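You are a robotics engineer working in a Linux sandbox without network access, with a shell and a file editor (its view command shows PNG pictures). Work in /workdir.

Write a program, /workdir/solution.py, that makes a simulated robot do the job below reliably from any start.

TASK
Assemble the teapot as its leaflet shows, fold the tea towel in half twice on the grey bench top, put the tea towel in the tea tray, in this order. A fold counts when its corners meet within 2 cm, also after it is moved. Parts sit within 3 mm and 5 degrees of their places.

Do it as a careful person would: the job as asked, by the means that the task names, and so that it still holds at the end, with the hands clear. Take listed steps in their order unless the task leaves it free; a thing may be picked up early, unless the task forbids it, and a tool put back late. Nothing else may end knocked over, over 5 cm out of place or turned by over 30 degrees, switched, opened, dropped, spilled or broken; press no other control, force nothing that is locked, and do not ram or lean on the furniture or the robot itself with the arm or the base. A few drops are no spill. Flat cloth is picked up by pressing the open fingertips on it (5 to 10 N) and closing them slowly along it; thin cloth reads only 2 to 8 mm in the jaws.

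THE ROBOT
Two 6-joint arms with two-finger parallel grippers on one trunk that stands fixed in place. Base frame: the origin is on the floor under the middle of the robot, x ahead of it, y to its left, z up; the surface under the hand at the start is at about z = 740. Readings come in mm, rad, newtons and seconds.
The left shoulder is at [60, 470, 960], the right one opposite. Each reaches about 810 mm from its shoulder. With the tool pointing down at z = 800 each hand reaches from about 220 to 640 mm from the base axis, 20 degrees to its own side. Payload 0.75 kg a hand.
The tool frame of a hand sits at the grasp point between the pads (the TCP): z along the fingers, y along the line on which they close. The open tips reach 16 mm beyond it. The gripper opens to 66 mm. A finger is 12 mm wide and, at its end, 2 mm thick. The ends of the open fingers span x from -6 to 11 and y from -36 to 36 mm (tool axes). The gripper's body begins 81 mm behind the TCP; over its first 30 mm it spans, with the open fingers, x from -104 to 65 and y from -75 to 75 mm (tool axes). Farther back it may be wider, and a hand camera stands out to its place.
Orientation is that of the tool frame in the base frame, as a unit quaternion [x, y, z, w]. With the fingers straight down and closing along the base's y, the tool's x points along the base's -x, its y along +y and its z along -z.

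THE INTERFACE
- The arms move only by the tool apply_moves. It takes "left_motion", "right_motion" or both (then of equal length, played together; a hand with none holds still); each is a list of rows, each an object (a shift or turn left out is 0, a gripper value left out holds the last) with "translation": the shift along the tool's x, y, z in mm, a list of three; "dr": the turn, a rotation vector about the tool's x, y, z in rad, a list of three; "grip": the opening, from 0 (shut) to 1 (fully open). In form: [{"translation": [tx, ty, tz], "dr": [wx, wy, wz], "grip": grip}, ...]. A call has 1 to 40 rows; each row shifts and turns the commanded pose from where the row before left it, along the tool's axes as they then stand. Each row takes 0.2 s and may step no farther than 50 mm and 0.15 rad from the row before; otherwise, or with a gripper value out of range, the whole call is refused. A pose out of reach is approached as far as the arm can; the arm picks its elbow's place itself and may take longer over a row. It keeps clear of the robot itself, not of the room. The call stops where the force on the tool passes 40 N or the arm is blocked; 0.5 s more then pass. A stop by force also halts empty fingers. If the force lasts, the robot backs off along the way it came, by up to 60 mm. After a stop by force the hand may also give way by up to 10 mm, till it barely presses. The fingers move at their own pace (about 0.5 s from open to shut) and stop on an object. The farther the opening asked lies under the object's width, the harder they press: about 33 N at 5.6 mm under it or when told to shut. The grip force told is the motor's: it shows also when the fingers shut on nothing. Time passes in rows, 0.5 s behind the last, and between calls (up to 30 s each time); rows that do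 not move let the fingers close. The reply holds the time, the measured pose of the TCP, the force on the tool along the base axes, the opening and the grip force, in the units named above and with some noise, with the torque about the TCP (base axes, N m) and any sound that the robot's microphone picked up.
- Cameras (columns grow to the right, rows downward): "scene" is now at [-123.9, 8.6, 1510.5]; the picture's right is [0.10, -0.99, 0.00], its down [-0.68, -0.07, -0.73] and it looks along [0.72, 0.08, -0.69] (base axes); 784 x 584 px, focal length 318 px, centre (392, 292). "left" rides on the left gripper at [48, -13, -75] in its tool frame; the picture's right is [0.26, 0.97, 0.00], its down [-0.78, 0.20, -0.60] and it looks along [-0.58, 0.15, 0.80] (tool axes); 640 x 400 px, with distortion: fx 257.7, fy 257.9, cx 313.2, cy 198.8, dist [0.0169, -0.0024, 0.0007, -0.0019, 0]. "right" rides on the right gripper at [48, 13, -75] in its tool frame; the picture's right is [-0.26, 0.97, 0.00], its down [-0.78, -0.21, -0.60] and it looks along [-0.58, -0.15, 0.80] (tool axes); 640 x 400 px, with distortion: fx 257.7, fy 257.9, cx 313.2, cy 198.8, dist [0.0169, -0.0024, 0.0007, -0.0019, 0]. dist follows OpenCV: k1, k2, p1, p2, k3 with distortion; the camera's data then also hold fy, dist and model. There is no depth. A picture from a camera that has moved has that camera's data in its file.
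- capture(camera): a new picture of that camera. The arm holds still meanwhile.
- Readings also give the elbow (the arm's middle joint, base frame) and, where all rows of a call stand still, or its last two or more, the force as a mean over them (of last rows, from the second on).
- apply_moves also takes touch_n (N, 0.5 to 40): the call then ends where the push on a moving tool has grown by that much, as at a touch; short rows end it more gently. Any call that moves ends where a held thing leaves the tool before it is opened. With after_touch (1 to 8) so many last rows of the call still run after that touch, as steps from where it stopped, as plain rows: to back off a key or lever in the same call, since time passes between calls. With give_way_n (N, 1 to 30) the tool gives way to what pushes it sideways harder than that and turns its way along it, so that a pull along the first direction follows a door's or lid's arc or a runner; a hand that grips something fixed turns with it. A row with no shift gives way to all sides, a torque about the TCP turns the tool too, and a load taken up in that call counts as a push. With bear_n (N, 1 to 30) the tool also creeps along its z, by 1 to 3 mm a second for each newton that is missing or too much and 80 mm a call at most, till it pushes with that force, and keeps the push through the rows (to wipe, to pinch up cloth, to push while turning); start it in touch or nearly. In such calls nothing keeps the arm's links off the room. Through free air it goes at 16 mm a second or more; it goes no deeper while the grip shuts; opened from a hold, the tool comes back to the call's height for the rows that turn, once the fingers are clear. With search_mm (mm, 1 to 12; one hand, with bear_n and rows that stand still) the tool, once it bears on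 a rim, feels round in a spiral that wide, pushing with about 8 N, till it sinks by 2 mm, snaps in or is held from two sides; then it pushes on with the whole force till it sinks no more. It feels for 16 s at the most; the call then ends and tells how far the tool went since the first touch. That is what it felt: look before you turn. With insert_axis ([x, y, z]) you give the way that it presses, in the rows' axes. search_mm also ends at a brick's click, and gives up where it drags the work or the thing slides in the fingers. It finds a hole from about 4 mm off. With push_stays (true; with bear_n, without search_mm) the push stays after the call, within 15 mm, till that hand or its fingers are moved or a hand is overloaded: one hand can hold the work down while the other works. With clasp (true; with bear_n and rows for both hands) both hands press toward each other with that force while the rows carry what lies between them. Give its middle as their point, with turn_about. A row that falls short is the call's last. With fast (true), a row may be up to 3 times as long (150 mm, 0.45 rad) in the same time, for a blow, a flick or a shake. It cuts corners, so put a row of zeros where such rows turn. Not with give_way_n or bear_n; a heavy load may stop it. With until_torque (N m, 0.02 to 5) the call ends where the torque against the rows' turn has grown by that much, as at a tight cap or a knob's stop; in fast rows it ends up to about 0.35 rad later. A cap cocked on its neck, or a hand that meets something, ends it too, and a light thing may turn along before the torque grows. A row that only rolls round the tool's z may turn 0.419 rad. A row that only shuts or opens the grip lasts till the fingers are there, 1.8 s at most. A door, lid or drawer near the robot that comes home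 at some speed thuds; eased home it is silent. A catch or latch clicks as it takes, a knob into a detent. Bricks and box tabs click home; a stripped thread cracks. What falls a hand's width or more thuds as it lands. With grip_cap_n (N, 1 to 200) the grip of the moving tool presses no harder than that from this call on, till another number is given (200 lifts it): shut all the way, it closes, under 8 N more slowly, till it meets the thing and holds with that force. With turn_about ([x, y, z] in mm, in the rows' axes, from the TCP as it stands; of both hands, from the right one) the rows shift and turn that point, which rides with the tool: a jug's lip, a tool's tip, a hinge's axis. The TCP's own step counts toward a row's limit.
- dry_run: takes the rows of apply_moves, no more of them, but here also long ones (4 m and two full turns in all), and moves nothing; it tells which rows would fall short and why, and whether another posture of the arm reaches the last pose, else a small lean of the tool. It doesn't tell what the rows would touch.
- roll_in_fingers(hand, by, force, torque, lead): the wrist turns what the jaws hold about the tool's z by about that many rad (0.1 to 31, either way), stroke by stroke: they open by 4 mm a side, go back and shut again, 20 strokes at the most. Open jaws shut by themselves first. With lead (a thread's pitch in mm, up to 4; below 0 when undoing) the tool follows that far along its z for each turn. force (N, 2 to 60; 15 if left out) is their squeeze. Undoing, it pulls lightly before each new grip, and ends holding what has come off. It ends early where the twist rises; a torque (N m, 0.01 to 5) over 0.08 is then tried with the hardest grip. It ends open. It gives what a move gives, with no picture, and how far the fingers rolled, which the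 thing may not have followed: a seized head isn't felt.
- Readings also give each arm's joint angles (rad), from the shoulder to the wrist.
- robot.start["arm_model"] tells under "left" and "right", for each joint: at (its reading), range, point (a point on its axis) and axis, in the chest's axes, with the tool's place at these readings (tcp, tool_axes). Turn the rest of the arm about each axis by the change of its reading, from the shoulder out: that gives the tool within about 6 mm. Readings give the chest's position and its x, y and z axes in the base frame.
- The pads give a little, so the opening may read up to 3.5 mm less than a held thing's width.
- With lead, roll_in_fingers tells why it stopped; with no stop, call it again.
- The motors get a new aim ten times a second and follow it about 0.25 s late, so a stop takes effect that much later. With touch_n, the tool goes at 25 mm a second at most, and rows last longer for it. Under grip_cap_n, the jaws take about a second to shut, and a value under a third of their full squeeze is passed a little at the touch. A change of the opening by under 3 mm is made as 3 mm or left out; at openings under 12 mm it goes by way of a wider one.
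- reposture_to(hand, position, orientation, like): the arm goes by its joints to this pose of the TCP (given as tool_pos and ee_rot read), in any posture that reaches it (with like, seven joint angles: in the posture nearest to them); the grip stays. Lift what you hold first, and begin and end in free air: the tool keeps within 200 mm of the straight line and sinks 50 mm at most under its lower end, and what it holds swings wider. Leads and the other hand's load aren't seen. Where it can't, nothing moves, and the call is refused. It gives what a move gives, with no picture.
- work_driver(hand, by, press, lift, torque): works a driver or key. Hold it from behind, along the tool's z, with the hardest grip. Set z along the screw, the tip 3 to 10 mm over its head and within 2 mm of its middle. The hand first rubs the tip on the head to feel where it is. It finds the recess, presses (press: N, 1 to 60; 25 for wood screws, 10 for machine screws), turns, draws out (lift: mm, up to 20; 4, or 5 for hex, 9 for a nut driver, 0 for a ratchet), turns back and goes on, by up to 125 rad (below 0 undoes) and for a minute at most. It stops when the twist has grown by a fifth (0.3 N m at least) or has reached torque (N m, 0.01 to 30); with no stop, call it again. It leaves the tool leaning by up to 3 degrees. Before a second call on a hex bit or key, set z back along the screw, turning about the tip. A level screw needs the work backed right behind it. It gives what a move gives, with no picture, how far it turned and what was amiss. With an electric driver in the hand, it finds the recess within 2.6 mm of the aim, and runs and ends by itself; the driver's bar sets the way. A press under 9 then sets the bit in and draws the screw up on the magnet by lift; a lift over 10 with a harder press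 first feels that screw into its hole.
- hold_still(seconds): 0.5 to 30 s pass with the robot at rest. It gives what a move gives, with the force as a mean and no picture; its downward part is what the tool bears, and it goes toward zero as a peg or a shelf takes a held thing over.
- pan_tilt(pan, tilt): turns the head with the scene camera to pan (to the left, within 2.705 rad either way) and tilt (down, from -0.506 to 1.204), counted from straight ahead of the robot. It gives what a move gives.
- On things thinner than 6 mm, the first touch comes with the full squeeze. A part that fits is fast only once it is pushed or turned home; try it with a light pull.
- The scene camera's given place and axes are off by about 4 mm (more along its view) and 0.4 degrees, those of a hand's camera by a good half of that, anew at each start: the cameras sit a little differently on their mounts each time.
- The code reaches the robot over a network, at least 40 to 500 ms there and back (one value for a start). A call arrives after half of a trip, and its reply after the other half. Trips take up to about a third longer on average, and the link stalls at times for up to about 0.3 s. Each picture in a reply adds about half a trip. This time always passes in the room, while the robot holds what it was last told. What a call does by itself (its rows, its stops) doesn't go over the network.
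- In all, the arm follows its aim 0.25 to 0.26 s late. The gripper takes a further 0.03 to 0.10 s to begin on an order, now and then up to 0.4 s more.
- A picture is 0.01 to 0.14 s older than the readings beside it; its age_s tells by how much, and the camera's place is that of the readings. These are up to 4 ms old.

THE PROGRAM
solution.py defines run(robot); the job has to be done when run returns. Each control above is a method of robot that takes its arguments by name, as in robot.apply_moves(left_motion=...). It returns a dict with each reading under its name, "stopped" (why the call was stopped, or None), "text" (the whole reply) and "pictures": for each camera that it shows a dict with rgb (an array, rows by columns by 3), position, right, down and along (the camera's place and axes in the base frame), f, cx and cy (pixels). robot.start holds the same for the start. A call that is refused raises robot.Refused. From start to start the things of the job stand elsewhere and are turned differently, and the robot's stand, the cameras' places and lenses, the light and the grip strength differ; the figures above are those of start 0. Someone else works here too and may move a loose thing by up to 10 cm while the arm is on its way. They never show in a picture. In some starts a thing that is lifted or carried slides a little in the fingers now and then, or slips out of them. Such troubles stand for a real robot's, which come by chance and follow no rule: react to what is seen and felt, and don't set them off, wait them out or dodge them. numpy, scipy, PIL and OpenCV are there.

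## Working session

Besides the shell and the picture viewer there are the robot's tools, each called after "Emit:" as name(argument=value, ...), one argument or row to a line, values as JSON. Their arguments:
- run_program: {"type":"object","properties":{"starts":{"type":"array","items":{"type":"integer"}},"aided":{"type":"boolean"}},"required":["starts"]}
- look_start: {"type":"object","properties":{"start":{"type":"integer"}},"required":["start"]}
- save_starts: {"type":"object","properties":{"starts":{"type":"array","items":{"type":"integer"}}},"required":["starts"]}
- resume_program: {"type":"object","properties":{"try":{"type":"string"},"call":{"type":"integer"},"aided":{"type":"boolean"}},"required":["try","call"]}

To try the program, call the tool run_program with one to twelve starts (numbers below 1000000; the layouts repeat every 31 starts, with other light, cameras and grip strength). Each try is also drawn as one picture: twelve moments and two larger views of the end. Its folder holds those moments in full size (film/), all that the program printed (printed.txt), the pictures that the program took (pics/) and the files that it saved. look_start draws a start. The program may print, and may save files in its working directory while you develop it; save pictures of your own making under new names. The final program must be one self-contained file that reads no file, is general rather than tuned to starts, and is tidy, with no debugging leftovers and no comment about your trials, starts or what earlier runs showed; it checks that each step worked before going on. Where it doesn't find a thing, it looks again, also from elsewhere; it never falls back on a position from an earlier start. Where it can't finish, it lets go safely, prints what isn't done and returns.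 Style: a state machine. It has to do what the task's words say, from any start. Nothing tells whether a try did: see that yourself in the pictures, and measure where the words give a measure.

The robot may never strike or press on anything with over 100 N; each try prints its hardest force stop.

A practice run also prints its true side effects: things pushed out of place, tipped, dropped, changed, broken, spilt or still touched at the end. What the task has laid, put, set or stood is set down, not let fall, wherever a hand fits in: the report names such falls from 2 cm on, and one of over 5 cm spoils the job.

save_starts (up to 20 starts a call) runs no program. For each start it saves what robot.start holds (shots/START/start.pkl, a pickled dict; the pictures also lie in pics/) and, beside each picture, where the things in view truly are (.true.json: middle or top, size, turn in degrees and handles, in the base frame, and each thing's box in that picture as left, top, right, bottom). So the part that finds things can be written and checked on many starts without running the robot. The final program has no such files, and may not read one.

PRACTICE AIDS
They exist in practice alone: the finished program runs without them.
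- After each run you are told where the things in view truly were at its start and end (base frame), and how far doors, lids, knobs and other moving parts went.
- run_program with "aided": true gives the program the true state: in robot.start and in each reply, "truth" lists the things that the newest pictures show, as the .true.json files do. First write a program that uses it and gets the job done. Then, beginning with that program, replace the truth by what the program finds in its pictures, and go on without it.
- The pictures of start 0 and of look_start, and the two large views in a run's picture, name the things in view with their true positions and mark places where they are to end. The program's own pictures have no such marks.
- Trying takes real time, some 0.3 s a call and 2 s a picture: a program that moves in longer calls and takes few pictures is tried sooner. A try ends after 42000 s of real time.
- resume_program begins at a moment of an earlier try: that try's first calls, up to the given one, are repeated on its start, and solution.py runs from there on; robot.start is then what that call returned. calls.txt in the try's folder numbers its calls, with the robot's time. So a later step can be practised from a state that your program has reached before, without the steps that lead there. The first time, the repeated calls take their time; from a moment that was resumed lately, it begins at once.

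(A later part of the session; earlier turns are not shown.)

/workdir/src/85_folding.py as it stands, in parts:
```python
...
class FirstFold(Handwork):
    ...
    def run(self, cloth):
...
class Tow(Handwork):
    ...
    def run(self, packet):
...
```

Emit:
run_program(
  starts=[1012,1013,1014,1015,1016,1017,1018,1019,1020,1021,1022,1023],
)

```text
start 1012: the program ran to its end; ended at 991 s after 487 calls; force stops 0; side effects: none; picture: runs/088_start1012/film.png
truly, at the start (base frame, mm): teapot warmer base middle [485.0, 288.0, 746.0], turned -86.0 degrees; candle dish middle [571.0, -536.0, 746.0], turned 150.0 degrees; tealight middle [604.0, -372.0, 748.0], turned 16.0 degrees; warmer ring middle [521.0, 502.0, 762.0], turned 143.0 degrees; enamel teapot middle [333.0, 326.0, 786.0], turned -85.0 degrees; tea strainer middle [612.0, 244.0, 773.0], turned 35.0 degrees; teapot lid middle [664.0, -139.0, 756.0], turned 142.0 degrees; tea towel middle [402.0, 4.0, 741.0], its own corners [[284.0, -219.0, 742.0], [563.0, -182.0, 741.0], [514.0, 218.0, 741.0], [236.0, 180.0, 743.0]], 100% lying open; grey bench top top [600.0, 0.0, 740.0], turned -90.0 degrees; tray top [380.0, -347.0, 746.0], turned -90.0 degrees; tea tray middle [380.0, -347.0, 749.0], turned -90.0 degrees
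truly, at the end (base frame, mm): teapot warmer base middle [485.0, 288.0, 746.0], turned -86.0 degrees; warmer ring middle [486.0, 287.0, 768.0], turned 117.0 degrees; enamel teapot middle [486.0, 287.0, 831.0], turned -179.0 degrees; tea strainer middle [485.0, 287.0, 855.0], turned 34.0 degrees; teapot lid middle [484.0, 287.0, 897.0], turned -175.0 degrees; tea towel middle [380.0, -348.0, 750.0], its own corners [[286.0, -279.0, 749.0], [291.0, -279.0, 747.0], [286.0, -282.0, 752.0], [283.0, -280.0, 750.0]], 27% lying open; grey bench top top [600.0, 0.0, 740.0], turned -90.0 degrees; tray top [380.0, -347.0, 746.0], turned -90.0 degrees
hand_over: stopped in row 13 (right hand): the held thing left the tool; the commanded pose is now the measured one
pick_part: stopped in row 6 (left hand): the held thing left the tool; the commanded pose is now the measured one
All done.

start 1013: the program ran to its end; ended at 845 s after 411 calls; force stops 0; side effects: none; picture: runs/088_start1013/film.png
truly, at the start (base frame, mm): teapot warmer base middle [476.0, 445.0, 746.0], turned -99.0 degrees; candle dish middle [668.0, -205.0, 746.0], turned 22.0 degrees; tealight middle [607.0, 69.0, 748.0], turned 16.0 degrees; warmer ring middle [620.0, 483.0, 762.0], turned -83.0 degrees; enamel teapot middle [326.0, 463.0, 786.0], turned -91.0 degrees; tea strainer middle [552.0, 617.0, 773.0], turned -90.0 degrees; teapot lid middle [630.0, -96.0, 756.0], turned 90.0 degrees; tea towel middle [398.0, 168.0, 741.0], its own corners [[251.0, -37.0, 741.0], [532.0, -38.0, 741.0], [538.0, 364.0, 741.0], [257.0, 365.0, 744.0]], 100% lying open; grey bench top top [600.0, 150.0, 740.0], turned -90.0 degrees; tray top [391.0, -238.0, 746.0], turned -76.0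 degrees; tea tray middle [391.0, -238.0, 749.0], turned -76.0 degrees
truly, at the end (base frame, mm): teapot warmer base middle [476.0, 445.0, 746.0], turned -99.0 degrees; warmer ring middle [476.0, 445.0, 768.0], turned -85.0 degrees; enamel teapot middle [475.0, 445.0, 831.0], turned 179.0 degrees; tea strainer middle [475.0, 445.0, 855.0], turned -110.0 degrees; teapot lid middle [475.0, 445.0, 897.0], turned 169.0 degrees; tea towel middle [401.0, -238.0, 752.0], its own corners [[291.0, -193.0, 749.0], [295.0, -192.0, 747.0], [308.0, -186.0, 752.0], [293.0, -192.0, 750.0]], 25% lying open; grey bench top top [600.0, 150.0, 740.0], turned -90.0 degrees; tray top [391.0, -238.0, 746.0], turned -76.0 degrees
go_to_part: the lid is not where it was
All done.

start 1014: the program ran to its end; ended at 991 s after 466 calls; force stops 0; side effects: none; picture: runs/088_start1014/film.png
truly, at the start (base frame, mm): teapot warmer base middle [526.0, 269.0, 746.0], turned -86.0 degrees; candle dish middle [667.0, -383.0, 746.0], turned -68.0 degrees; tealight middle [656.0, -231.0, 748.0], turned -42.0 degrees; warmer ring middle [554.0, 408.0, 762.0], turned -84.0 degrees; enamel teapot middle [317.0, 357.0, 786.0], turned -99.0 degrees; tea strainer middle [546.0, 564.0, 773.0], turned 48.0 degrees; teapot lid middle [736.0, -273.0, 756.0], turned -8.0 degrees; tea towel middle [363.0, -2.0, 741.0], its own corners [[222.0, -211.0, 741.0], [503.0, -204.0, 741.0], [498.0, 199.0, 741.0], [217.0, 191.0, 744.0]], 100% lying open; grey bench top top [550.0, 0.0, 740.0], turned -90.0 degrees; tray top [403.0, -397.0, 746.0], turned -78.0 degrees; tea tray middle [403.0, -397.0, 749.0], turned -78.0 degrees
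truly, at the end (base frame, mm): teapot warmer base middle [526.0, 269.0, 746.0], turned -86.0 degrees; warmer ring middle [525.0, 270.0, 768.0], turned -102.0 degrees; enamel teapot middle [526.0, 270.0, 831.0], turned -180.0 degrees; tea strainer middle [526.0, 270.0, 855.0], turned 13.0 degrees; teapot lid middle [526.0, 271.0, 897.0], turned 64.0 degrees; tea towel middle [414.0, -387.0, 750.0], its own corners [[312.0, -327.0, 749.0], [316.0, -327.0, 747.0], [315.0, -331.0, 752.0], [312.0, -330.0, 750.0]], 27% lying open; grey bench top top [550.0, 0.0, 740.0], turned -90.0 degrees; tray top [403.0, -397.0, 746.0], turned -78.0 degrees; tea tray middle [403.0, -397.0, 749.0], turned -78.0 degrees
go_to_part: the candle dish is not where it was
All done.

start 1015: the program ran to its end; ended at 960 s after 441 calls; force stops 0; side effects: none; picture: runs/088_start1015/film.png
truly, at the start (base frame, mm): teapot warmer base middle [424.0, 310.0, 746.0], turned -90.0 degrees; candle dish middle [582.0, -335.0, 746.0], turned 115.0 degrees; tealight middle [579.0, -70.0, 748.0], turned 147.0 degrees; warmer ring middle [584.0, 316.0, 762.0], turned -6.0 degrees; enamel teapot middle [259.0, 318.0, 786.0], turned -95.0 degrees; tea strainer middle [342.0, 544.0, 773.0], turned 53.0 degrees; teapot lid middle [635.0, -236.0, 756.0], turned -71.0 degrees; tea towel middle [356.0, 18.0, 741.0], its own corners [[211.0, -189.0, 741.0], [492.0, -186.0, 741.0], [494.0, 216.0, 741.0], [213.0, 213.0, 743.0]], 100% lying open; grey bench top top [550.0, 0.0, 740.0], turned -90.0 degrees; tray top [362.0, -394.0, 746.0], turned -91.0 degrees
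truly, at the end (base frame, mm): teapot warmer base middle [424.0, 310.0, 746.0], turned -90.0 degrees; warmer ring middle [423.0, 311.0, 768.0], turned -13.0 degrees; enamel teapot middle [423.0, 311.0, 831.0], turned -180.0 degrees; tea strainer middle [424.0, 310.0, 855.0], turned 13.0 degrees; teapot lid middle [424.0, 311.0, 897.0], turned 6.0 degrees; tea towel middle [360.0, -389.0, 750.0], its own corners [[267.0, -319.0, 750.0], [272.0, -319.0, 747.0], [270.0, -325.0, 765.0], [267.0, -319.0, 752.0]], 27% lying open; grey bench top top [550.0, 0.0, 740.0], turned -90.0 degrees; tray top [362.0, -394.0, 746.0], turned -91.0 degrees; tea tray middle [362.0, -394.0, 749.0], turned -91.0 degrees
All done.

start 1016: the program ran to its end; ended at 1074 s after 458 calls; force stops 0; side effects: none; picture: runs/088_start1016/film.png
truly, at the start (base frame, mm): teapot warmer base middle [490.0, 394.0, 746.0], turned -93.0 degrees; candle dish middle [584.0, -283.0, 746.0], turned -173.0 degrees; tealight middle [612.0, -493.0, 748.0], turned -122.0 degrees; warmer ring middle [630.0, 374.0, 762.0], turned -87.0 degrees; enamel teapot middle [312.0, 407.0, 786.0], turned -95.0 degrees; tea strainer middle [490.0, 527.0, 773.0], turned 1.0 degrees; teapot lid middle [699.0, -323.0, 756.0], turned -145.0 degrees; tea towel middle [446.0, 35.0, 741.0], its own corners [[297.0, -169.0, 741.0], [578.0, -172.0, 741.0], [588.0, 230.0, 741.0], [307.0, 233.0, 744.0]], 100% lying open; grey bench top top [600.0, 50.0, 740.0], turned -90.0 degrees; tray top [401.0, -334.0, 746.0], turned -90.0 degrees
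truly, at the end (base frame, mm): teapot warmer base middle [490.0, 394.0, 746.0], turned -93.0 degrees; warmer ring middle [489.0, 395.0, 768.0], turned -118.0 degrees; enamel teapot middle [488.0, 396.0, 831.0], turned 178.0 degrees; tea strainer middle [488.0, 397.0, 855.0], turned -62.0 degrees; teapot lid middle [488.0, 397.0, 897.0], turned -62.0 degrees; tea towel middle [401.0, -336.0, 750.0], its own corners [[304.0, -271.0, 748.0], [311.0, -270.0, 747.0], [306.0, -273.0, 752.0], [298.0, -271.0, 750.0]], 26% lying open; grey bench top top [600.0, 50.0, 740.0], turned -90.0 degrees; tray top [401.0, -334.0, 746.0], turned -90.0 degrees
All done.

start 1017: the program ran to its end; ended at 958 s after 468 calls; force stops 0; side effects: none; picture: runs/088_start1017/film.png
truly, at the start (base frame, mm): teapot warmer base middle [428.0, 413.0, 746.0], turned -87.0 degrees; candle dish middle [589.0, -254.0, 746.0], turned -119.0 degrees; tealight middle [590.0, -155.0, 748.0], turned 68.0 degrees; warmer ring middle [579.0, 463.0, 762.0], turned 78.0 degrees; enamel teapot middle [278.0, 435.0, 786.0], turned -85.0 degrees; tea strainer middle [454.0, 564.0, 773.0], turned -144.0 degrees; teapot lid middle [713.0, -420.0, 756.0], turned 56.0 degrees; tea towel middle [439.0, 104.0, 741.0], its own corners [[289.0, -99.0, 741.0], [570.0, -104.0, 741.0], [582.0, 299.0, 741.0], [301.0, 303.0, 743.0]], 100% lying open; grey bench top top [550.0, 100.0, 740.0], turned -90.0 degrees; tray top [373.0, -267.0, 746.0], turned -100.0 degrees; tea tray middle [373.0, -267.0, 749.0], turned -100.0 degrees
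truly, at the end (base frame, mm): teapot warmer base middle [428.0, 413.0, 746.0], turned -87.0 degrees; warmer ring middle [428.0, 414.0, 768.0], turned 63.0 degrees; enamel teapot middle [428.0, 414.0, 831.0], turned 179.0 degrees; tea strainer middle [428.0, 414.0, 855.0], turned -166.0 degrees; teapot lid middle [429.0, 413.0, 897.0], turned 151.0 degrees; tea towel middle [371.0, -265.0, 750.0], its own corners [[287.0, -182.0, 748.0], [293.0, -181.0, 747.0], [290.0, -184.0, 754.0], [287.0, -182.0, 750.0]], 27% lying open; grey bench top top [550.0, 100.0, 740.0], turned -90.0 degrees; tray top [373.0, -266.0, 746.0], turned -100.0 degrees
go_to_part: the warmer ring is not where it was
All done.

start 1018: the program ran to its end; ended at 981 s after 440 calls; force stops 0; side effects: none; picture: runs/088_start1018/film.png
truly, at the start (base frame, mm): teapot warmer base middle [481.0, 402.0, 746.0], turned -90.0 degrees; candle dish middle [590.0, 186.0, 746.0], turned 130.0 degrees; tealight middle [634.0, -148.0, 748.0], turned -58.0 degrees; warmer ring middle [527.0, 613.0, 762.0], turned -81.0 degrees; enamel teapot middle [292.0, 439.0, 786.0], turned -77.0 degrees; tea strainer middle [408.0, 647.0, 773.0], turned -102.0 degrees; teapot lid middle [692.0, -271.0, 756.0], turned -96.0 degrees; tea towel middle [374.0, 108.0, 741.0], its own corners [[218.0, -91.0, 741.0], [499.0, -103.0, 741.0], [523.0, 298.0, 741.0], [242.0, 311.0, 744.0]], 100% lying open; grey bench top top [550.0, 100.0, 740.0], turned -90.0 degrees; tray top [354.0, -288.0, 746.0], turned -81.0 degrees; tea tray middle [354.0, -288.0, 749.0], turned -81.0 degrees
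truly, at the end (base frame, mm): teapot warmer base middle [481.0, 402.0, 746.0], turned -90.0 degrees; warmer ring middle [481.0, 401.0, 768.0], turned -110.0 degrees; enamel teapot middle [481.0, 403.0, 831.0], turned -179.0 degrees; tea strainer middle [481.0, 403.0, 855.0], turned -138.0 degrees; teapot lid middle [482.0, 404.0, 897.0], turned -2.0 degrees; tea towel middle [347.0, -282.0, 751.0], its own corners [[237.0, -234.0, 749.0], [242.0, -233.0, 747.0], [255.0, -228.0, 752.0], [240.0, -232.0, 750.0]], 25% lying open; grey bench top top [550.0, 100.0, 740.0], turned -90.0 degrees; tray top [354.0, -288.0, 746.0], turned -81.0 degrees
All done.

start 1019: the program ran to its end; ended at 958 s after 477 calls; force stops 0; side effects: none; picture: runs/088_start1019/film.png
truly, at the start (base frame, mm): teapot warmer base middle [485.0, 259.0, 746.0], turned -88.0 degrees; candle dish middle [695.0, -423.0, 746.0], turned -178.0 degrees; tealight middle [621.0, -415.0, 748.0], turned 20.0 degrees; warmer ring middle [618.0, 305.0, 762.0], turned 88.0 degrees; enamel teapot middle [316.0, 340.0, 786.0], turned -85.0 degrees; tea strainer middle [460.0, 461.0, 773.0], turned 160.0 degrees; teapot lid middle [722.0, -278.0, 756.0], turned -74.0 degrees; tea towel middle [448.0, -65.0, 741.0], its own corners [[300.0, -268.0, 748.0], [579.0, -265.0, 760.0], [590.0, 130.0, 741.0], [309.0, 132.0, 743.0]], 100% lying open; grey bench top top [600.0, -50.0, 740.0], turned -90.0 degrees; tray top [420.0, -364.0, 746.0], turned -88.0 degrees
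truly, at the end (base frame, mm): teapot warmer base middle [485.0, 259.0, 746.0], turned -88.0 degrees; warmer ring middle [485.0, 259.0, 768.0], turned 63.0 degrees; enamel teapot middle [485.0, 259.0, 831.0], turned 179.0 degrees; tea strainer middle [486.0, 259.0, 855.0], turned 134.0 degrees; teapot lid middle [486.0, 260.0, 897.0], turned -7.0 degrees; tea towel middle [425.0, -354.0, 750.0], its own corners [[327.0, -285.0, 749.0], [333.0, -286.0, 747.0], [334.0, -286.0, 752.0], [331.0, -284.0, 750.0]], 28% lying open; grey bench top top [600.0, -50.0, 740.0], turned -90.0 degrees; tray top [420.0, -364.0, 746.0], turned -88.0 degrees
All done.

start 1020: the program ran to its end; ended at 1109 s after 453 calls; force stops 0; side effects: none; picture: runs/088_start1020/film.png
truly, at the start (base frame, mm): teapot warmer base middle [443.0, 390.0, 746.0], turned -92.0 degrees; candle dish middle [600.0, -28.0, 746.0], turned -110.0 degrees; tealight middle [597.0, -396.0, 748.0], turned -1.0 degrees; warmer ring middle [582.0, 421.0, 762.0], turned -88.0 degrees; enamel teapot middle [293.0, 477.0, 786.0], turned -86.0 degrees; tea strainer middle [531.0, 545.0, 773.0], turned 100.0 degrees; teapot lid middle [699.0, -269.0, 756.0], turned 53.0 degrees; tea towel middle [399.0, 96.0, 741.0], its own corners [[251.0, -108.0, 741.0], [532.0, -111.0, 741.0], [541.0, 291.0, 741.0], [260.0, 294.0, 744.0]], 100% lying open; grey bench top top [550.0, 100.0, 740.0], turned -90.0 degrees; tray top [334.0, -227.0, 746.0], turned -81.0 degrees
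truly, at the end (base frame, mm): teapot warmer base middle [443.0, 390.0, 746.0], turned -92.0 degrees; warmer ring middle [444.0, 389.0, 768.0], turned -91.0 degrees; enamel teapot middle [443.0, 389.0, 831.0], turned 180.0 degrees; tea strainer middle [443.0, 390.0, 855.0], turned 79.0 degrees; teapot lid middle [442.0, 390.0, 897.0], turned 147.0 degrees; tea towel middle [331.0, -221.0, 750.0], its own corners [[225.0, -165.0, 749.0], [230.0, -166.0, 747.0], [234.0, -166.0, 752.0], [231.0, -163.0, 750.0]], 26% lying open; grey bench top top [550.0, 100.0, 740.0], turned -90.0 degrees; tray top [334.0, -227.0, 746.0], turned -81.0 degrees
All done.

start 1021: the program ran to its end; ended at 884 s after 430 calls; force stops 0; side effects: none; picture: runs/088_start1021/film.png
truly, at the start (base frame, mm): teapot warmer base middle [494.0, 287.0, 746.0], turned -112.0 degrees; candle dish middle [578.0, -11.0, 746.0], turned -165.0 degrees; tealight middle [564.0, -514.0, 748.0], turned -125.0 degrees; warmer ring middle [549.0, 498.0, 762.0], turned 95.0 degrees; enamel teapot middle [268.0, 342.0, 786.0], turned 77.0 degrees; tea strainer middle [413.0, 457.0, 773.0], turned 2.0 degrees; teapot lid middle [755.0, -283.0, 756.0], turned 162.0 degrees; tea towel middle [371.0, -23.0, 741.0], its own corners [[225.0, -229.0, 741.0], [506.0, -228.0, 741.0], [511.0, 173.0, 741.0], [230.0, 173.0, 744.0]], 100% lying open; grey bench top top [550.0, 0.0, 740.0], turned -90.0 degrees; tray top [349.0, -365.0, 746.0], turned -96.0 degrees; tea tray middle [349.0, -365.0, 749.0], turned -96.0 degrees
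truly, at the end (base frame, mm): teapot warmer base middle [494.0, 287.0, 746.0], turned -112.0 degrees; warmer ring middle [493.0, 287.0, 768.0], turned 73.0 degrees; enamel teapot middle [493.0, 287.0, 831.0], turned -2.0 degrees; tea strainer middle [493.0, 287.0, 855.0], turned -30.0 degrees; teapot lid middle [493.0, 287.0, 897.0], turned -63.0 degrees; tea towel middle [347.0, -362.0, 750.0], its own corners [[255.0, -288.0, 749.0], [260.0, -288.0, 747.0], [260.0, -286.0, 751.0], [260.0, -284.0, 749.0]], 27% lying open; grey bench top top [550.0, 0.0, 740.0], turned -90.0 degrees; tray top [349.0, -365.0, 746.0], turned -96.0 degrees
go_to_part: the strainer is not where it was
All done.

start 1022: the program ran to its end; ended at 1102 s after 495 calls; force stops 0; side effects: none; picture: runs/088_start1022/film.png
truly, at the start (base frame, mm): teapot warmer base middle [454.0, 319.0, 746.0], turned -95.0 degrees; candle dish middle [654.0, -127.0, 746.0], turned -89.0 degrees; tealight middle [581.0, -126.0, 748.0], turned -35.0 degrees; warmer ring middle [670.0, 485.0, 762.0], turned -165.0 degrees; enamel teapot middle [272.0, 334.0, 786.0], turned -100.0 degrees; tea strainer middle [598.0, 353.0, 773.0], turned -72.0 degrees; teapot lid middle [711.0, -458.0, 756.0], turned -179.0 degrees; tea towel middle [360.0, 8.0, 741.0], its own corners [[218.0, -201.0, 741.0], [499.0, -194.0, 741.0], [496.0, 208.0, 741.0], [214.0, 201.0, 744.0]], 100% lying open; grey bench top top [550.0, 0.0, 740.0], turned -90.0 degrees; tray top [389.0, -402.0, 746.0], turned -87.0 degrees; tea tray middle [389.0, -402.0, 749.0], turned -87.0 degrees
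truly, at the end (base frame, mm): teapot warmer base middle [496.0, 399.0, 746.0], turned -95.0 degrees; warmer ring middle [495.0, 399.0, 768.0], turned 155.0 degrees; enamel teapot middle [496.0, 399.0, 831.0], turned 180.0 degrees; tea strainer middle [496.0, 399.0, 855.0], turned -68.0 degrees; teapot lid middle [496.0, 400.0, 897.0], turned -62.0 degrees; tea towel middle [396.0, -406.0, 751.0], its own corners [[296.0, -349.0, 748.0], [300.0, -348.0, 747.0], [302.0, -342.0, 752.0], [296.0, -341.0, 751.0]], 27% lying open; grey bench top top [550.0, 0.0, 740.0], turned -90.0 degrees; tray top [389.0, -402.0, 746.0], turned -87.0 degrees; tea tray middle [389.0, -402.0, 749.0], turned -87.0 degrees
seat_part: the warmer base is not where it was
All done.

start 1023: the program ran to its end; ended at 741 s after 388 calls; force stops 0; side effects: none; picture: runs/088_start1023/film.png
truly, at the start (base frame, mm): teapot warmer base middle [519.0, 439.0, 746.0], turned -9.0 degrees; candle dish middle [668.0, -109.0, 746.0], turned -111.0 degrees; tealight middle [694.0, -316.0, 748.0], turned 129.0 degrees; warmer ring middle [609.0, 590.0, 762.0], turned -161.0 degrees; enamel teapot middle [327.0, 484.0, 786.0], turned -103.0 degrees; tea strainer middle [490.0, 689.0, 773.0], turned -99.0 degrees; teapot lid middle [632.0, 94.0, 756.0], turned 110.0 degrees; tea towel middle [435.0, 151.0, 741.0], its own corners [[286.0, -54.0, 742.0], [568.0, -56.0, 741.0], [577.0, 347.0, 741.0], [295.0, 349.0, 744.0]], 100% lying open; grey bench top top [600.0, 150.0, 740.0], turned -90.0 degrees; tray top [435.0, -213.0, 746.0], turned -91.0 degrees
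truly, at the end (base frame, mm): teapot warmer base middle [565.0, 465.0, 746.0], turned -7.0 degrees; warmer ring middle [564.0, 466.0, 768.0], turned -169.0 degrees; enamel teapot middle [564.0, 466.0, 831.0], turned -180.0 degrees; tea strainer middle [564.0, 466.0, 855.0], turned -125.0 degrees; teapot lid middle [564.0, 466.0, 897.0], turned 142.0 degrees; tea towel middle [435.0, 149.0, 744.0], its own corners [[310.0, -57.0, 742.0], [547.0, -56.0, 741.0], [551.0, 346.0, 741.0], [321.0, 345.0, 744.0]], 88% lying open; grey bench top top [600.0, 150.0, 740.0], turned -90.0 degrees; tray top [435.0, -213.0, 746.0], turned -91.0 degrees
seat_part: the left hand has come down on something
fold_once: the right hand has not pinched the tea towel at its middle
look_at_towel: the tea towel does not lie smooth
look_at_towel: the tea towel does not lie smooth
look_at_towel: the tea towel does not lie smooth
look_at_towel: the tea towel does not lie smooth
look_at_towel: the tea towel does not lie smooth
look_at_towel: the tea towel does not lie smooth
look_at_towel: the tea towel does not lie smooth
Not done: fold the tea towel; fold it again; put it in the tea tray
```

```bash
cd /workdir && ls runs/088_start1023/pics | grep png | tail -22; tail -50 runs/088_start1023/calls.txt | tr '\n' ';'
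```

```text
350_left.png
356_left.png
363_left.png
366_left.png
380_left.png
382_left.png
384_left.png
393_left.png
396_scene.png
398_left.png
400_left.png
401_right.png
403_right.png
413_left.png
414_right.png
421_scene.png
423_scene.png
425_scene.png
427_scene.png
429_scene.png
431_scene.png
433_scene.png
339 656.3 s capture;340 658.8 s apply_moves;341 659.0 s capture;342 661.0 s apply_moves;343 662.4 s apply_moves;344 664.9 s apply_moves;345 666.5 s apply_moves;346 668.8 s apply_moves;347 670.0 s apply_moves;348 671.7 s apply_moves;349 671.8 s capture;350 676.7 s apply_moves;351 677.8 s pan_tilt;352 678.2 s capture;353 680.2 s apply_moves;354 680.3 s capture;355 686.5 s apply_moves;356 686.7 s capture;357 686.9 s capture;358 692.9 s apply_moves;359 693.1 s capture;360 696.0 s apply_moves;361 698.0 s apply_moves;362 700.3 s apply_moves;363 701.5 s apply_moves;364 702.8 s apply_moves;365 704.0 s apply_moves;366 708.7 s apply_moves;367 709.8 s apply_moves;368 711.8 s apply_moves;369 712.0 s capture;370 712.2 s capture;371 713.8 s apply_moves;372 716.2 s apply_moves;373 718.5 s apply_moves;374 725.9 s apply_moves;375 727.1 s pan_tilt;376 727.2 s capture;377 729.3 s pan_tilt;378 729.4 s capture;379 731.6 s pan_tilt;380 731.7 s capture;381 733.7 s pan_tilt;382 733.9 s capture;383 736.0 s pan_tilt;384 736.1 s capture;385 738.4 s pan_tilt;386 738.5 s capture;387 740.6 s pan_tilt;388 740.7 s capture;
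```

View /workdir/runs/088_start1023/film.png

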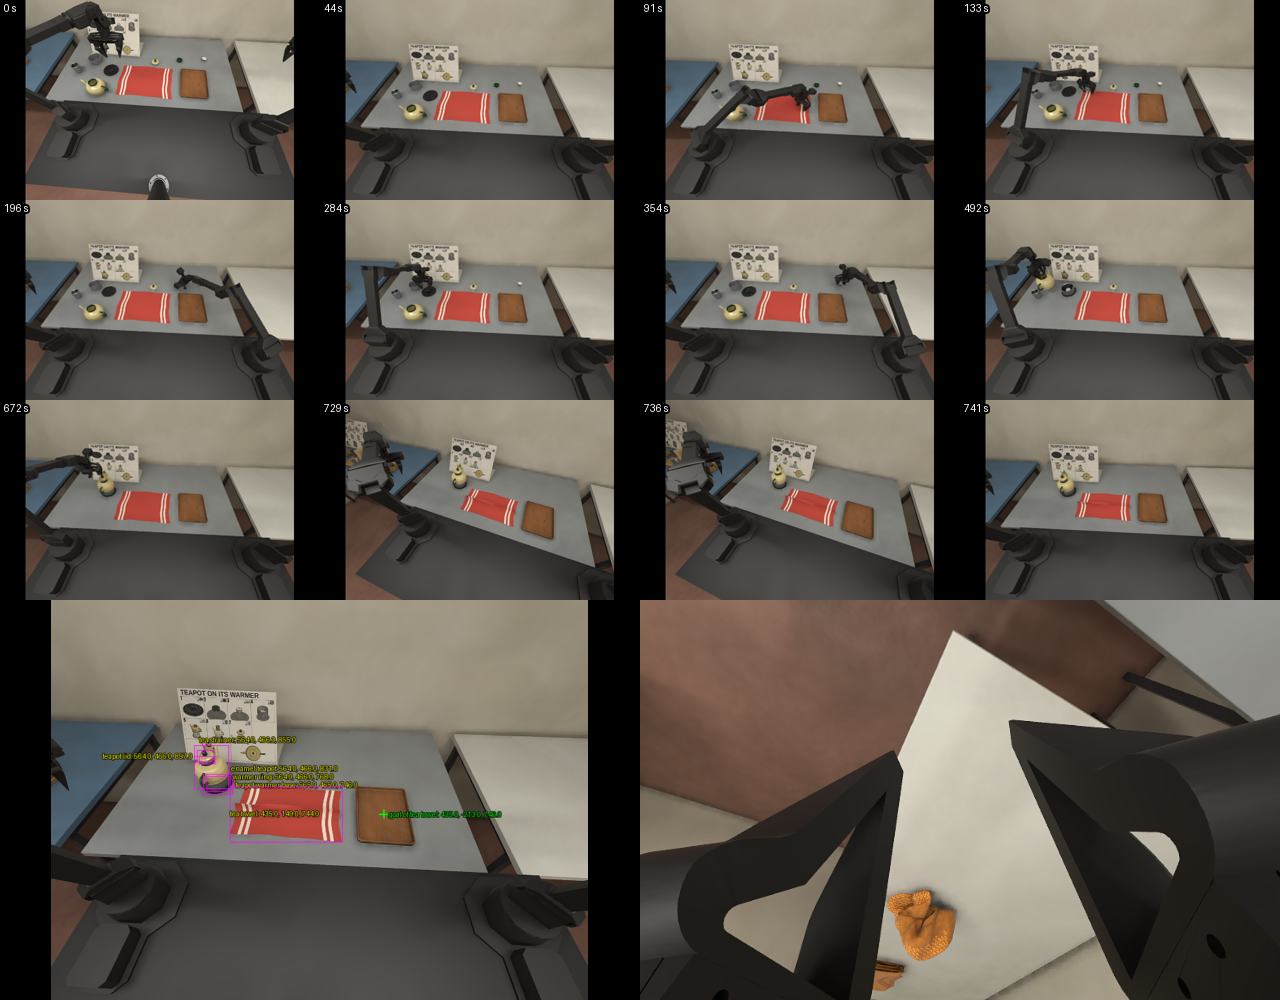

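```bash
cd /workdir && P=runs/088_start1023/pics; python dev/mont.py dev/t2.png 2 1 1 $P/400_left.png $P/403_right.png $P/413_left.png $P/414_right.png $P/396_scene.png $P/421_scene.png; cat src/20_view.py
```

```text
# ---------------------------------------------------------------- pictures

# A finger's edges as the hand camera sees them, and its hull; y counts outward from its pad.
FINGER_EDGES = np.array([[[7.3, 0.0, 15.6], [1.3, -0.1, 15.5]],
                         [[-1.8, 0.2, 12.5], [-22.26, 5.91, -43.5]],
                         [[9.44, 2.83, 13.5], [15.83, 16.83, -18.5]]])
FINGER_HULLS = [np.array([[9.3, 0, 15.6], [-0.7, 0, 15.6], [9.3, 2.5, 15.6], [-28, 7, -58], [19, 24, -35],
                          [5, 34, -62]]),
                np.array([[19, 8, -31], [21, 23, -33], [17, 34, -35], [8, 44, -46], [-25, 60, -66], [-25, 20, -66]])]


def on_fingers(points, opening):
    """Points of one finger, placed on both in the tool frame."""
    return [(points + [0, opening / 2, 0]) * [1, sign, 1] for sign in (1, -1)]


class View:
    """A picture with the pose of its camera; a hand's picture follows that arm's calibration."""

    def __init__(self, picture, arm=None, joints=None):
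        self.rgb = picture["rgb"]
        self.focal = np.array([picture["f"], picture.get("fy", picture["f"])])
        self.centre = np.array([picture["cx"], picture["cy"]])
        self.distortion = np.array(picture.get("dist", np.zeros(5)), float)
        self.arm = arm
        hidden = np.pad(np.zeros(np.subtract(self.rgb.shape[:2], 2), np.uint8), 1, constant_values=1)
        if arm:
            self.joints = arm.joints if joints is None else joints
            self.follow_arm()
            for hull in FINGER_HULLS:
                for points in on_fingers(hull, arm.opening):
                    pixels = self.lens((points - arm.mount[0]) @ arm.mount[1]).astype(np.int32)
                    cv2.fillConvexPoly(hidden, cv2.convexHull(pixels), 1)
        else:
            axes = np.column_stack([picture[key] for key in ("right", "down", "along")])
            self.given = np.array(picture["position"], float), rot(rotvec(axes))
            self.correct(np.zeros(6))
        self.clear = cv2.dilate(hidden, np.ones((9, 9))) == 0
        self.smooth = cv2.GaussianBlur(self.rgb.astype(np.float32) + 25, (0, 0), 0.7)
        self.tone = np.log(self.smooth)
        slope = cv2.Sobel(self.tone, -1, 1, 0) + 1j * cv2.Sobel(self.tone, -1, 0, 1)
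        # The direction across the edges at each pixel, as a complex number with its angle doubled.
        self.grain = (slope ** 2).sum(2) / ((abs(slope) ** 2).sum(2) + 0.05)
        # Lightness, red over green and green over blue, each against the bare bench.
        self.colour = (self.tone - self.bench_tone()) @ np.float32([[1 / 3, 1, 0], [1 / 3, -1, 1], [1 / 3, 0, -1]])

    def follow_arm(self):
        point, axes = self.tool = self.arm.forward(self.joints + self.arm.offset)
        self.eye, self.axes = point + axes @ self.arm.mount[0], axes @ self.arm.mount[1]

    def correct(self, error):
        """Shift and turn the scene camera from its given pose, along its own axes."""
        point, axes = self.given
        self.error, self.eye, self.axes = error, point + axes @ error[:3], axes @ rot(error[3:])

    def lens(self, points):
        """Pixels of points given in the camera's frame."""
        k1, k2, p1, p2, _ = self.distortion
        x, y = np.moveaxis(points[..., :2] / np.maximum(points[..., 2:], 1), -1, 0)
        r2 = np.minimum(x * x + y * y, 4)
        gain = 1 + k1 * r2 + k2 * r2 * r2 + np.clip(2 * p1 * y + 2 * p2 * x, -0.1, 0.1)
        return np.stack([x * gain + p2 * r2, y * gain + p1 * r2], -1) * self.focal + self.centre

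    def project(self, points):
        return self.lens((points - self.eye) @ self.axes)

    def cast(self, pixel, z):
        """The point at height z that a pixel shows."""
        ideal = cv2.undistortPoints(((pixel - self.centre) / self.focal).reshape(1, 1, 2), np.eye(3), self.distortion)
        ray = self.axes @ np.append(ideal, 1)
        return self.eye + ray * (z - self.eye[2]) / min(ray[2], -0.05)

    def sample(self, image, pixels):
        x, y = np.moveaxis(np.rint(pixels).astype(int), -1, 0)
        return image[np.clip(y, 0, image.shape[0] - 1), np.clip(x, 0, image.shape[1] - 1)]

    def colour_at(self, grid):
        return cv2.remap(self.colour, self.project(grid).astype(np.float32), None, cv2.INTER_LINEAR)

    def shows(self, points):
        return self.sample(self.clear, self.project(points))

    def bench_tone(self):
        pixels = self.project(np.mgrid[260:880:10, -480:560:10, BENCH:BENCH + 1].reshape(3, -1).T)
        tones = self.sample(self.tone, pixels[self.sample(self.clear, pixels)])
        grey = tones[abs(tones[:, 0] - tones[:, 1] - 0.05) < 0.2]
        return np.median(grey if len(grey) > 20 else self.tone[self.clear], axis=0)

    def nearest_edges(self, pixels, normals, reach):
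        """How far along each normal the likeliest edge lies, and its weight from 0 to 1."""
        steps = np.arange(-reach - 1, reach + 1.01, 0.5)
        shades = 0
        for side in (-1, 0, 1):
            spots = (pixels + side * normals[:, ::-1] * [1, -1])[:, None] + normals[:, None] * steps[:, None]
            shades += cv2.remap(self.smooth, spots.astype(np.float32), None, cv2.INTER_CUBIC,
                                borderMode=cv2.BORDER_REPLICATE)
        slope = length((shades[:, 2:] - shades[:, :-2]) / shades.mean(1, keepdims=True))
        before, peak, after, steps = slope[:, :-2], slope[:, 1:-1], slope[:, 2:], steps[2:-2]
        merit = np.sqrt(peak) * ((peak >= before) & (peak > after)) * np.exp(-(steps / reach) ** 2)
        best = np.arange(len(pixels)), merit.argmax(1)
        fine = 0.25 * (after - before)[best] / ((2 * peak - before - after)[best] + 1e-9)
        return steps[best[1]] + np.clip(fine, -0.5, 0.5), np.minimum(peak[best] / 0.1, 1) * (merit[best] > 0)


def normals_of(pixels, ahead):
    return unit((ahead - pixels)[:, ::-1] * [1, -1])


def calibrate_mount(arm, pictures):
    """Find where the camera sits on the hand from the fingers, which stay put in all its pictures."""
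    view = View({**pictures[0], "rgb": np.mean([picture["rgb"] for picture in pictures], axis=0)}, arm)
    start, end = np.concatenate(on_fingers(FINGER_EDGES, arm.opening)).transpose(1, 0, 2)
    shares = np.linspace(0, 1, 14)[:, None, None]
    points, ahead = [(start + (end - start) * t).reshape(-1, 3) for t in (shares, shares + 0.01)]
    place, axes = arm.mount

    def mount(change):
        return place + 2 * change[:3], rot(0.25 * DEG * change[3:]) @ axes

    def project(spots, change):
        return view.lens((spots - mount(change)[0]) @ mount(change)[1])

    change = np.zeros(6)
    for reach in (22, 10, 4, 2):
        pixels = project(points, change)
        normals = normals_of(pixels, project(ahead, change))
        gaps, weights = view.nearest_edges(pixels, normals, reach)
        weights *= ((pixels > 3) & (pixels < np.array(view.rgb.shape[1::-1]) - 4)).all(1)
        change = least_squares(
            lambda c: np.append((((project(points, c) - pixels) * normals).sum(1) - gaps) * weights, 0.3 * c),
            change, loss="soft_l1", f_scale=0.15 * reach).x
    dbg("mount", arm.side, change, np.median(abs(gaps)))  #DBG
    arm.mount = mount(change)
```

View /workdir/dev/t2.png

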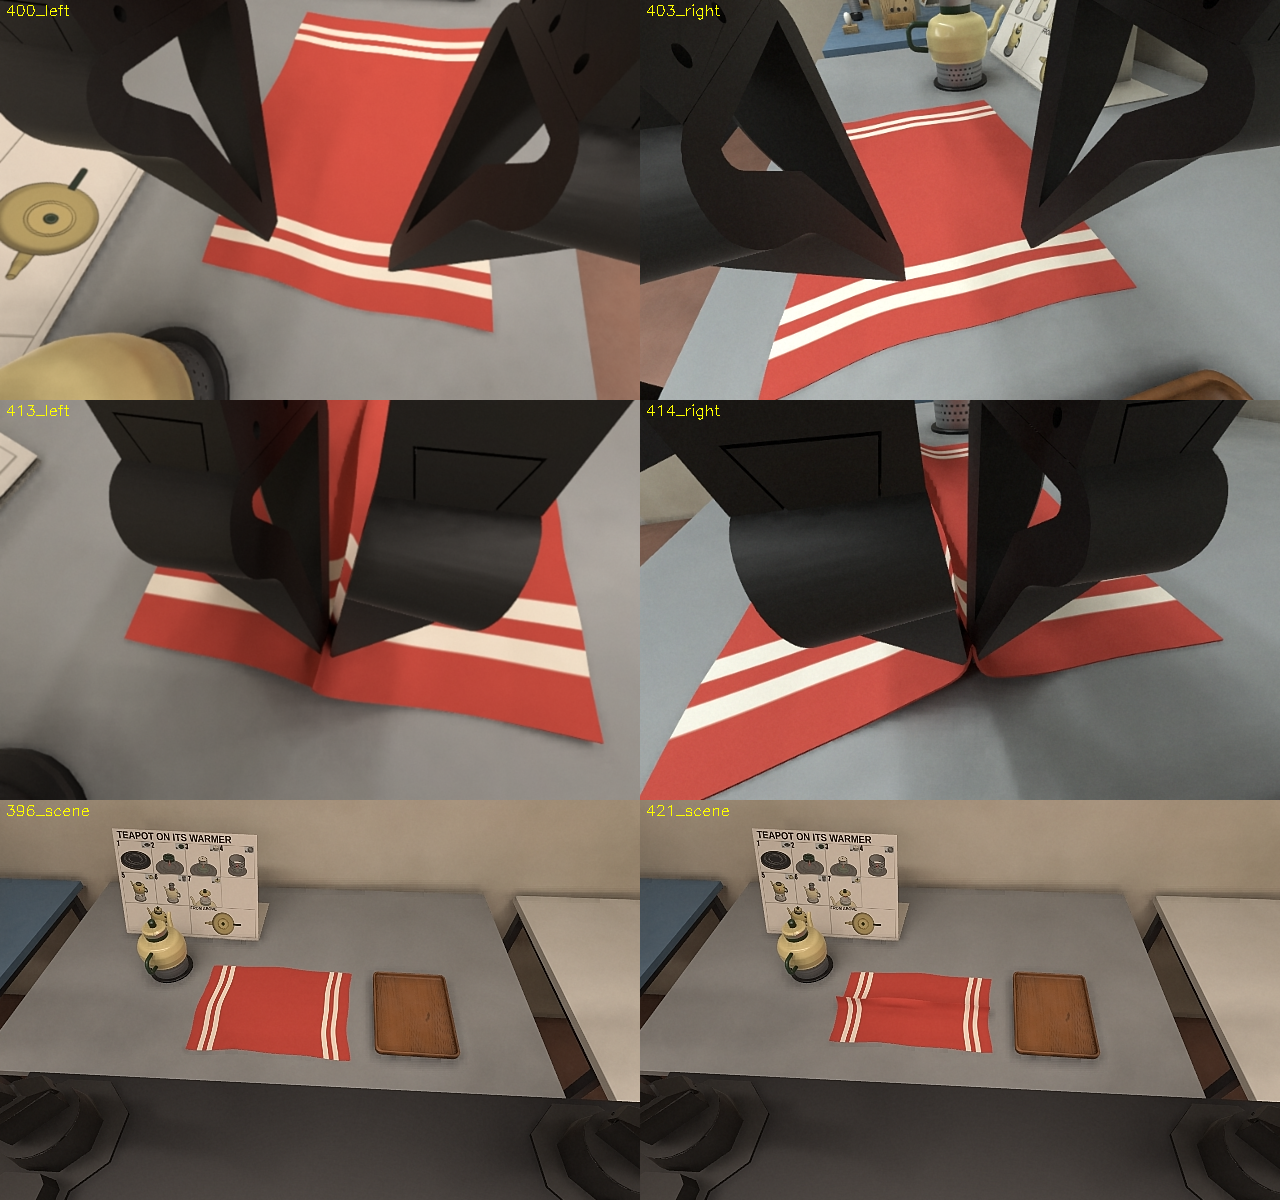

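```bash
cd /workdir && cat > dev/ends.py <<'E'
import sys,glob,json,cv2,numpy as np
# ends.py out run... : the last scene pictures of each run, cropped round the towel
rows=[]
for d in sys.argv[2:]:
    fs=sorted(glob.glob(f'runs/{d}/pics/*_scene.png'))[-5:-1];r=[]
    for f in fs:
        im=cv2.imread(f);b,g,rr=im.astype(int).transpose(2,0,1)
        m=((rr>1.9*g)&(rr>110)).astype(np.uint8);m[:150]=0;m[420:]=0
        n,l,st,c=cv2.connectedComponentsWithStats(cv2.morphologyEx(m,cv2.MORPH_CLOSE,np.ones((15,15))));k=1+st[1:,4].argmax();x,y=c[k]
        t=cv2.resize(cv2.getRectSubPix(im,(120,110),(x,y)),(360,330),interpolation=cv2.INTER_LANCZOS4)
        cv2.putText(t,d[-4:]+' '+f[-13:-4],(5,15),0,0.5,(0,255,255),1);r.append(t)
    rows.append(np.hstack(r))
cv2.imwrite(sys.argv[1],np.vstack(rows))
E
python dev/ends.py dev/t1.png 088_start1013 088_start1018 088_start1015; cat dev/tw3.py
```

```text
import sys,re,glob,numpy as np
# tow: corners relative to the bottom one, in the packet's frame (along, across), frame from the diagonal
DI=np.arctan2(136,-196)
for d in sys.argv[1:]:
    L=open(d+'/log.txt').read().split('\n');on=False;out=[];last=None;ang=None
    for l in L:
        if 'STATE put_in_tray' in l: on=True;pre=last
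        m=re.match(r'\[(\d+) \d+\] (see|pinched|lifted|towing|over|towed|loose) .*?TRUE (\[\[.*?\]\]) top (\S+)',l)
        if m:
            c=np.array(eval(m[3]),float);last=c
            if on and np.linalg.norm(c[:,None]-c,axis=2).max()<70:
                t=[np.array(eval(x)) for x in re.findall(r'array\((\[.*?\])\)',l)]
                if t: v=t[-1]-c.mean(0);ang=np.arctan2(v[1],v[0])-DI
                if ang is None: continue
                R=np.array([[np.cos(ang),-np.sin(ang)],[np.sin(ang),np.cos(ang)]])
                f=lambda c:(c[:,:2]-c[1,:2])@R
                if not out: base=f(pre);out.append('pre'+str(base[[0,3,2]].round().astype(int).tolist()).replace(' ','')+' w%s'%re.findall(r'\), (\S+?)\)\]',l)[-1])
                out.append(m[2][:6]+str((f(c)-base)[[0,3,2]].round().astype(int).tolist()).replace(' ','')+('%.0f'%np.degrees(ang%(2*np.pi)) if t else ' =%.0f'%np.linalg.norm(c[:,None]-c,axis=2).max()))
                if m[2]=='see': on=False
    if out: print(d[5:],*out)
```

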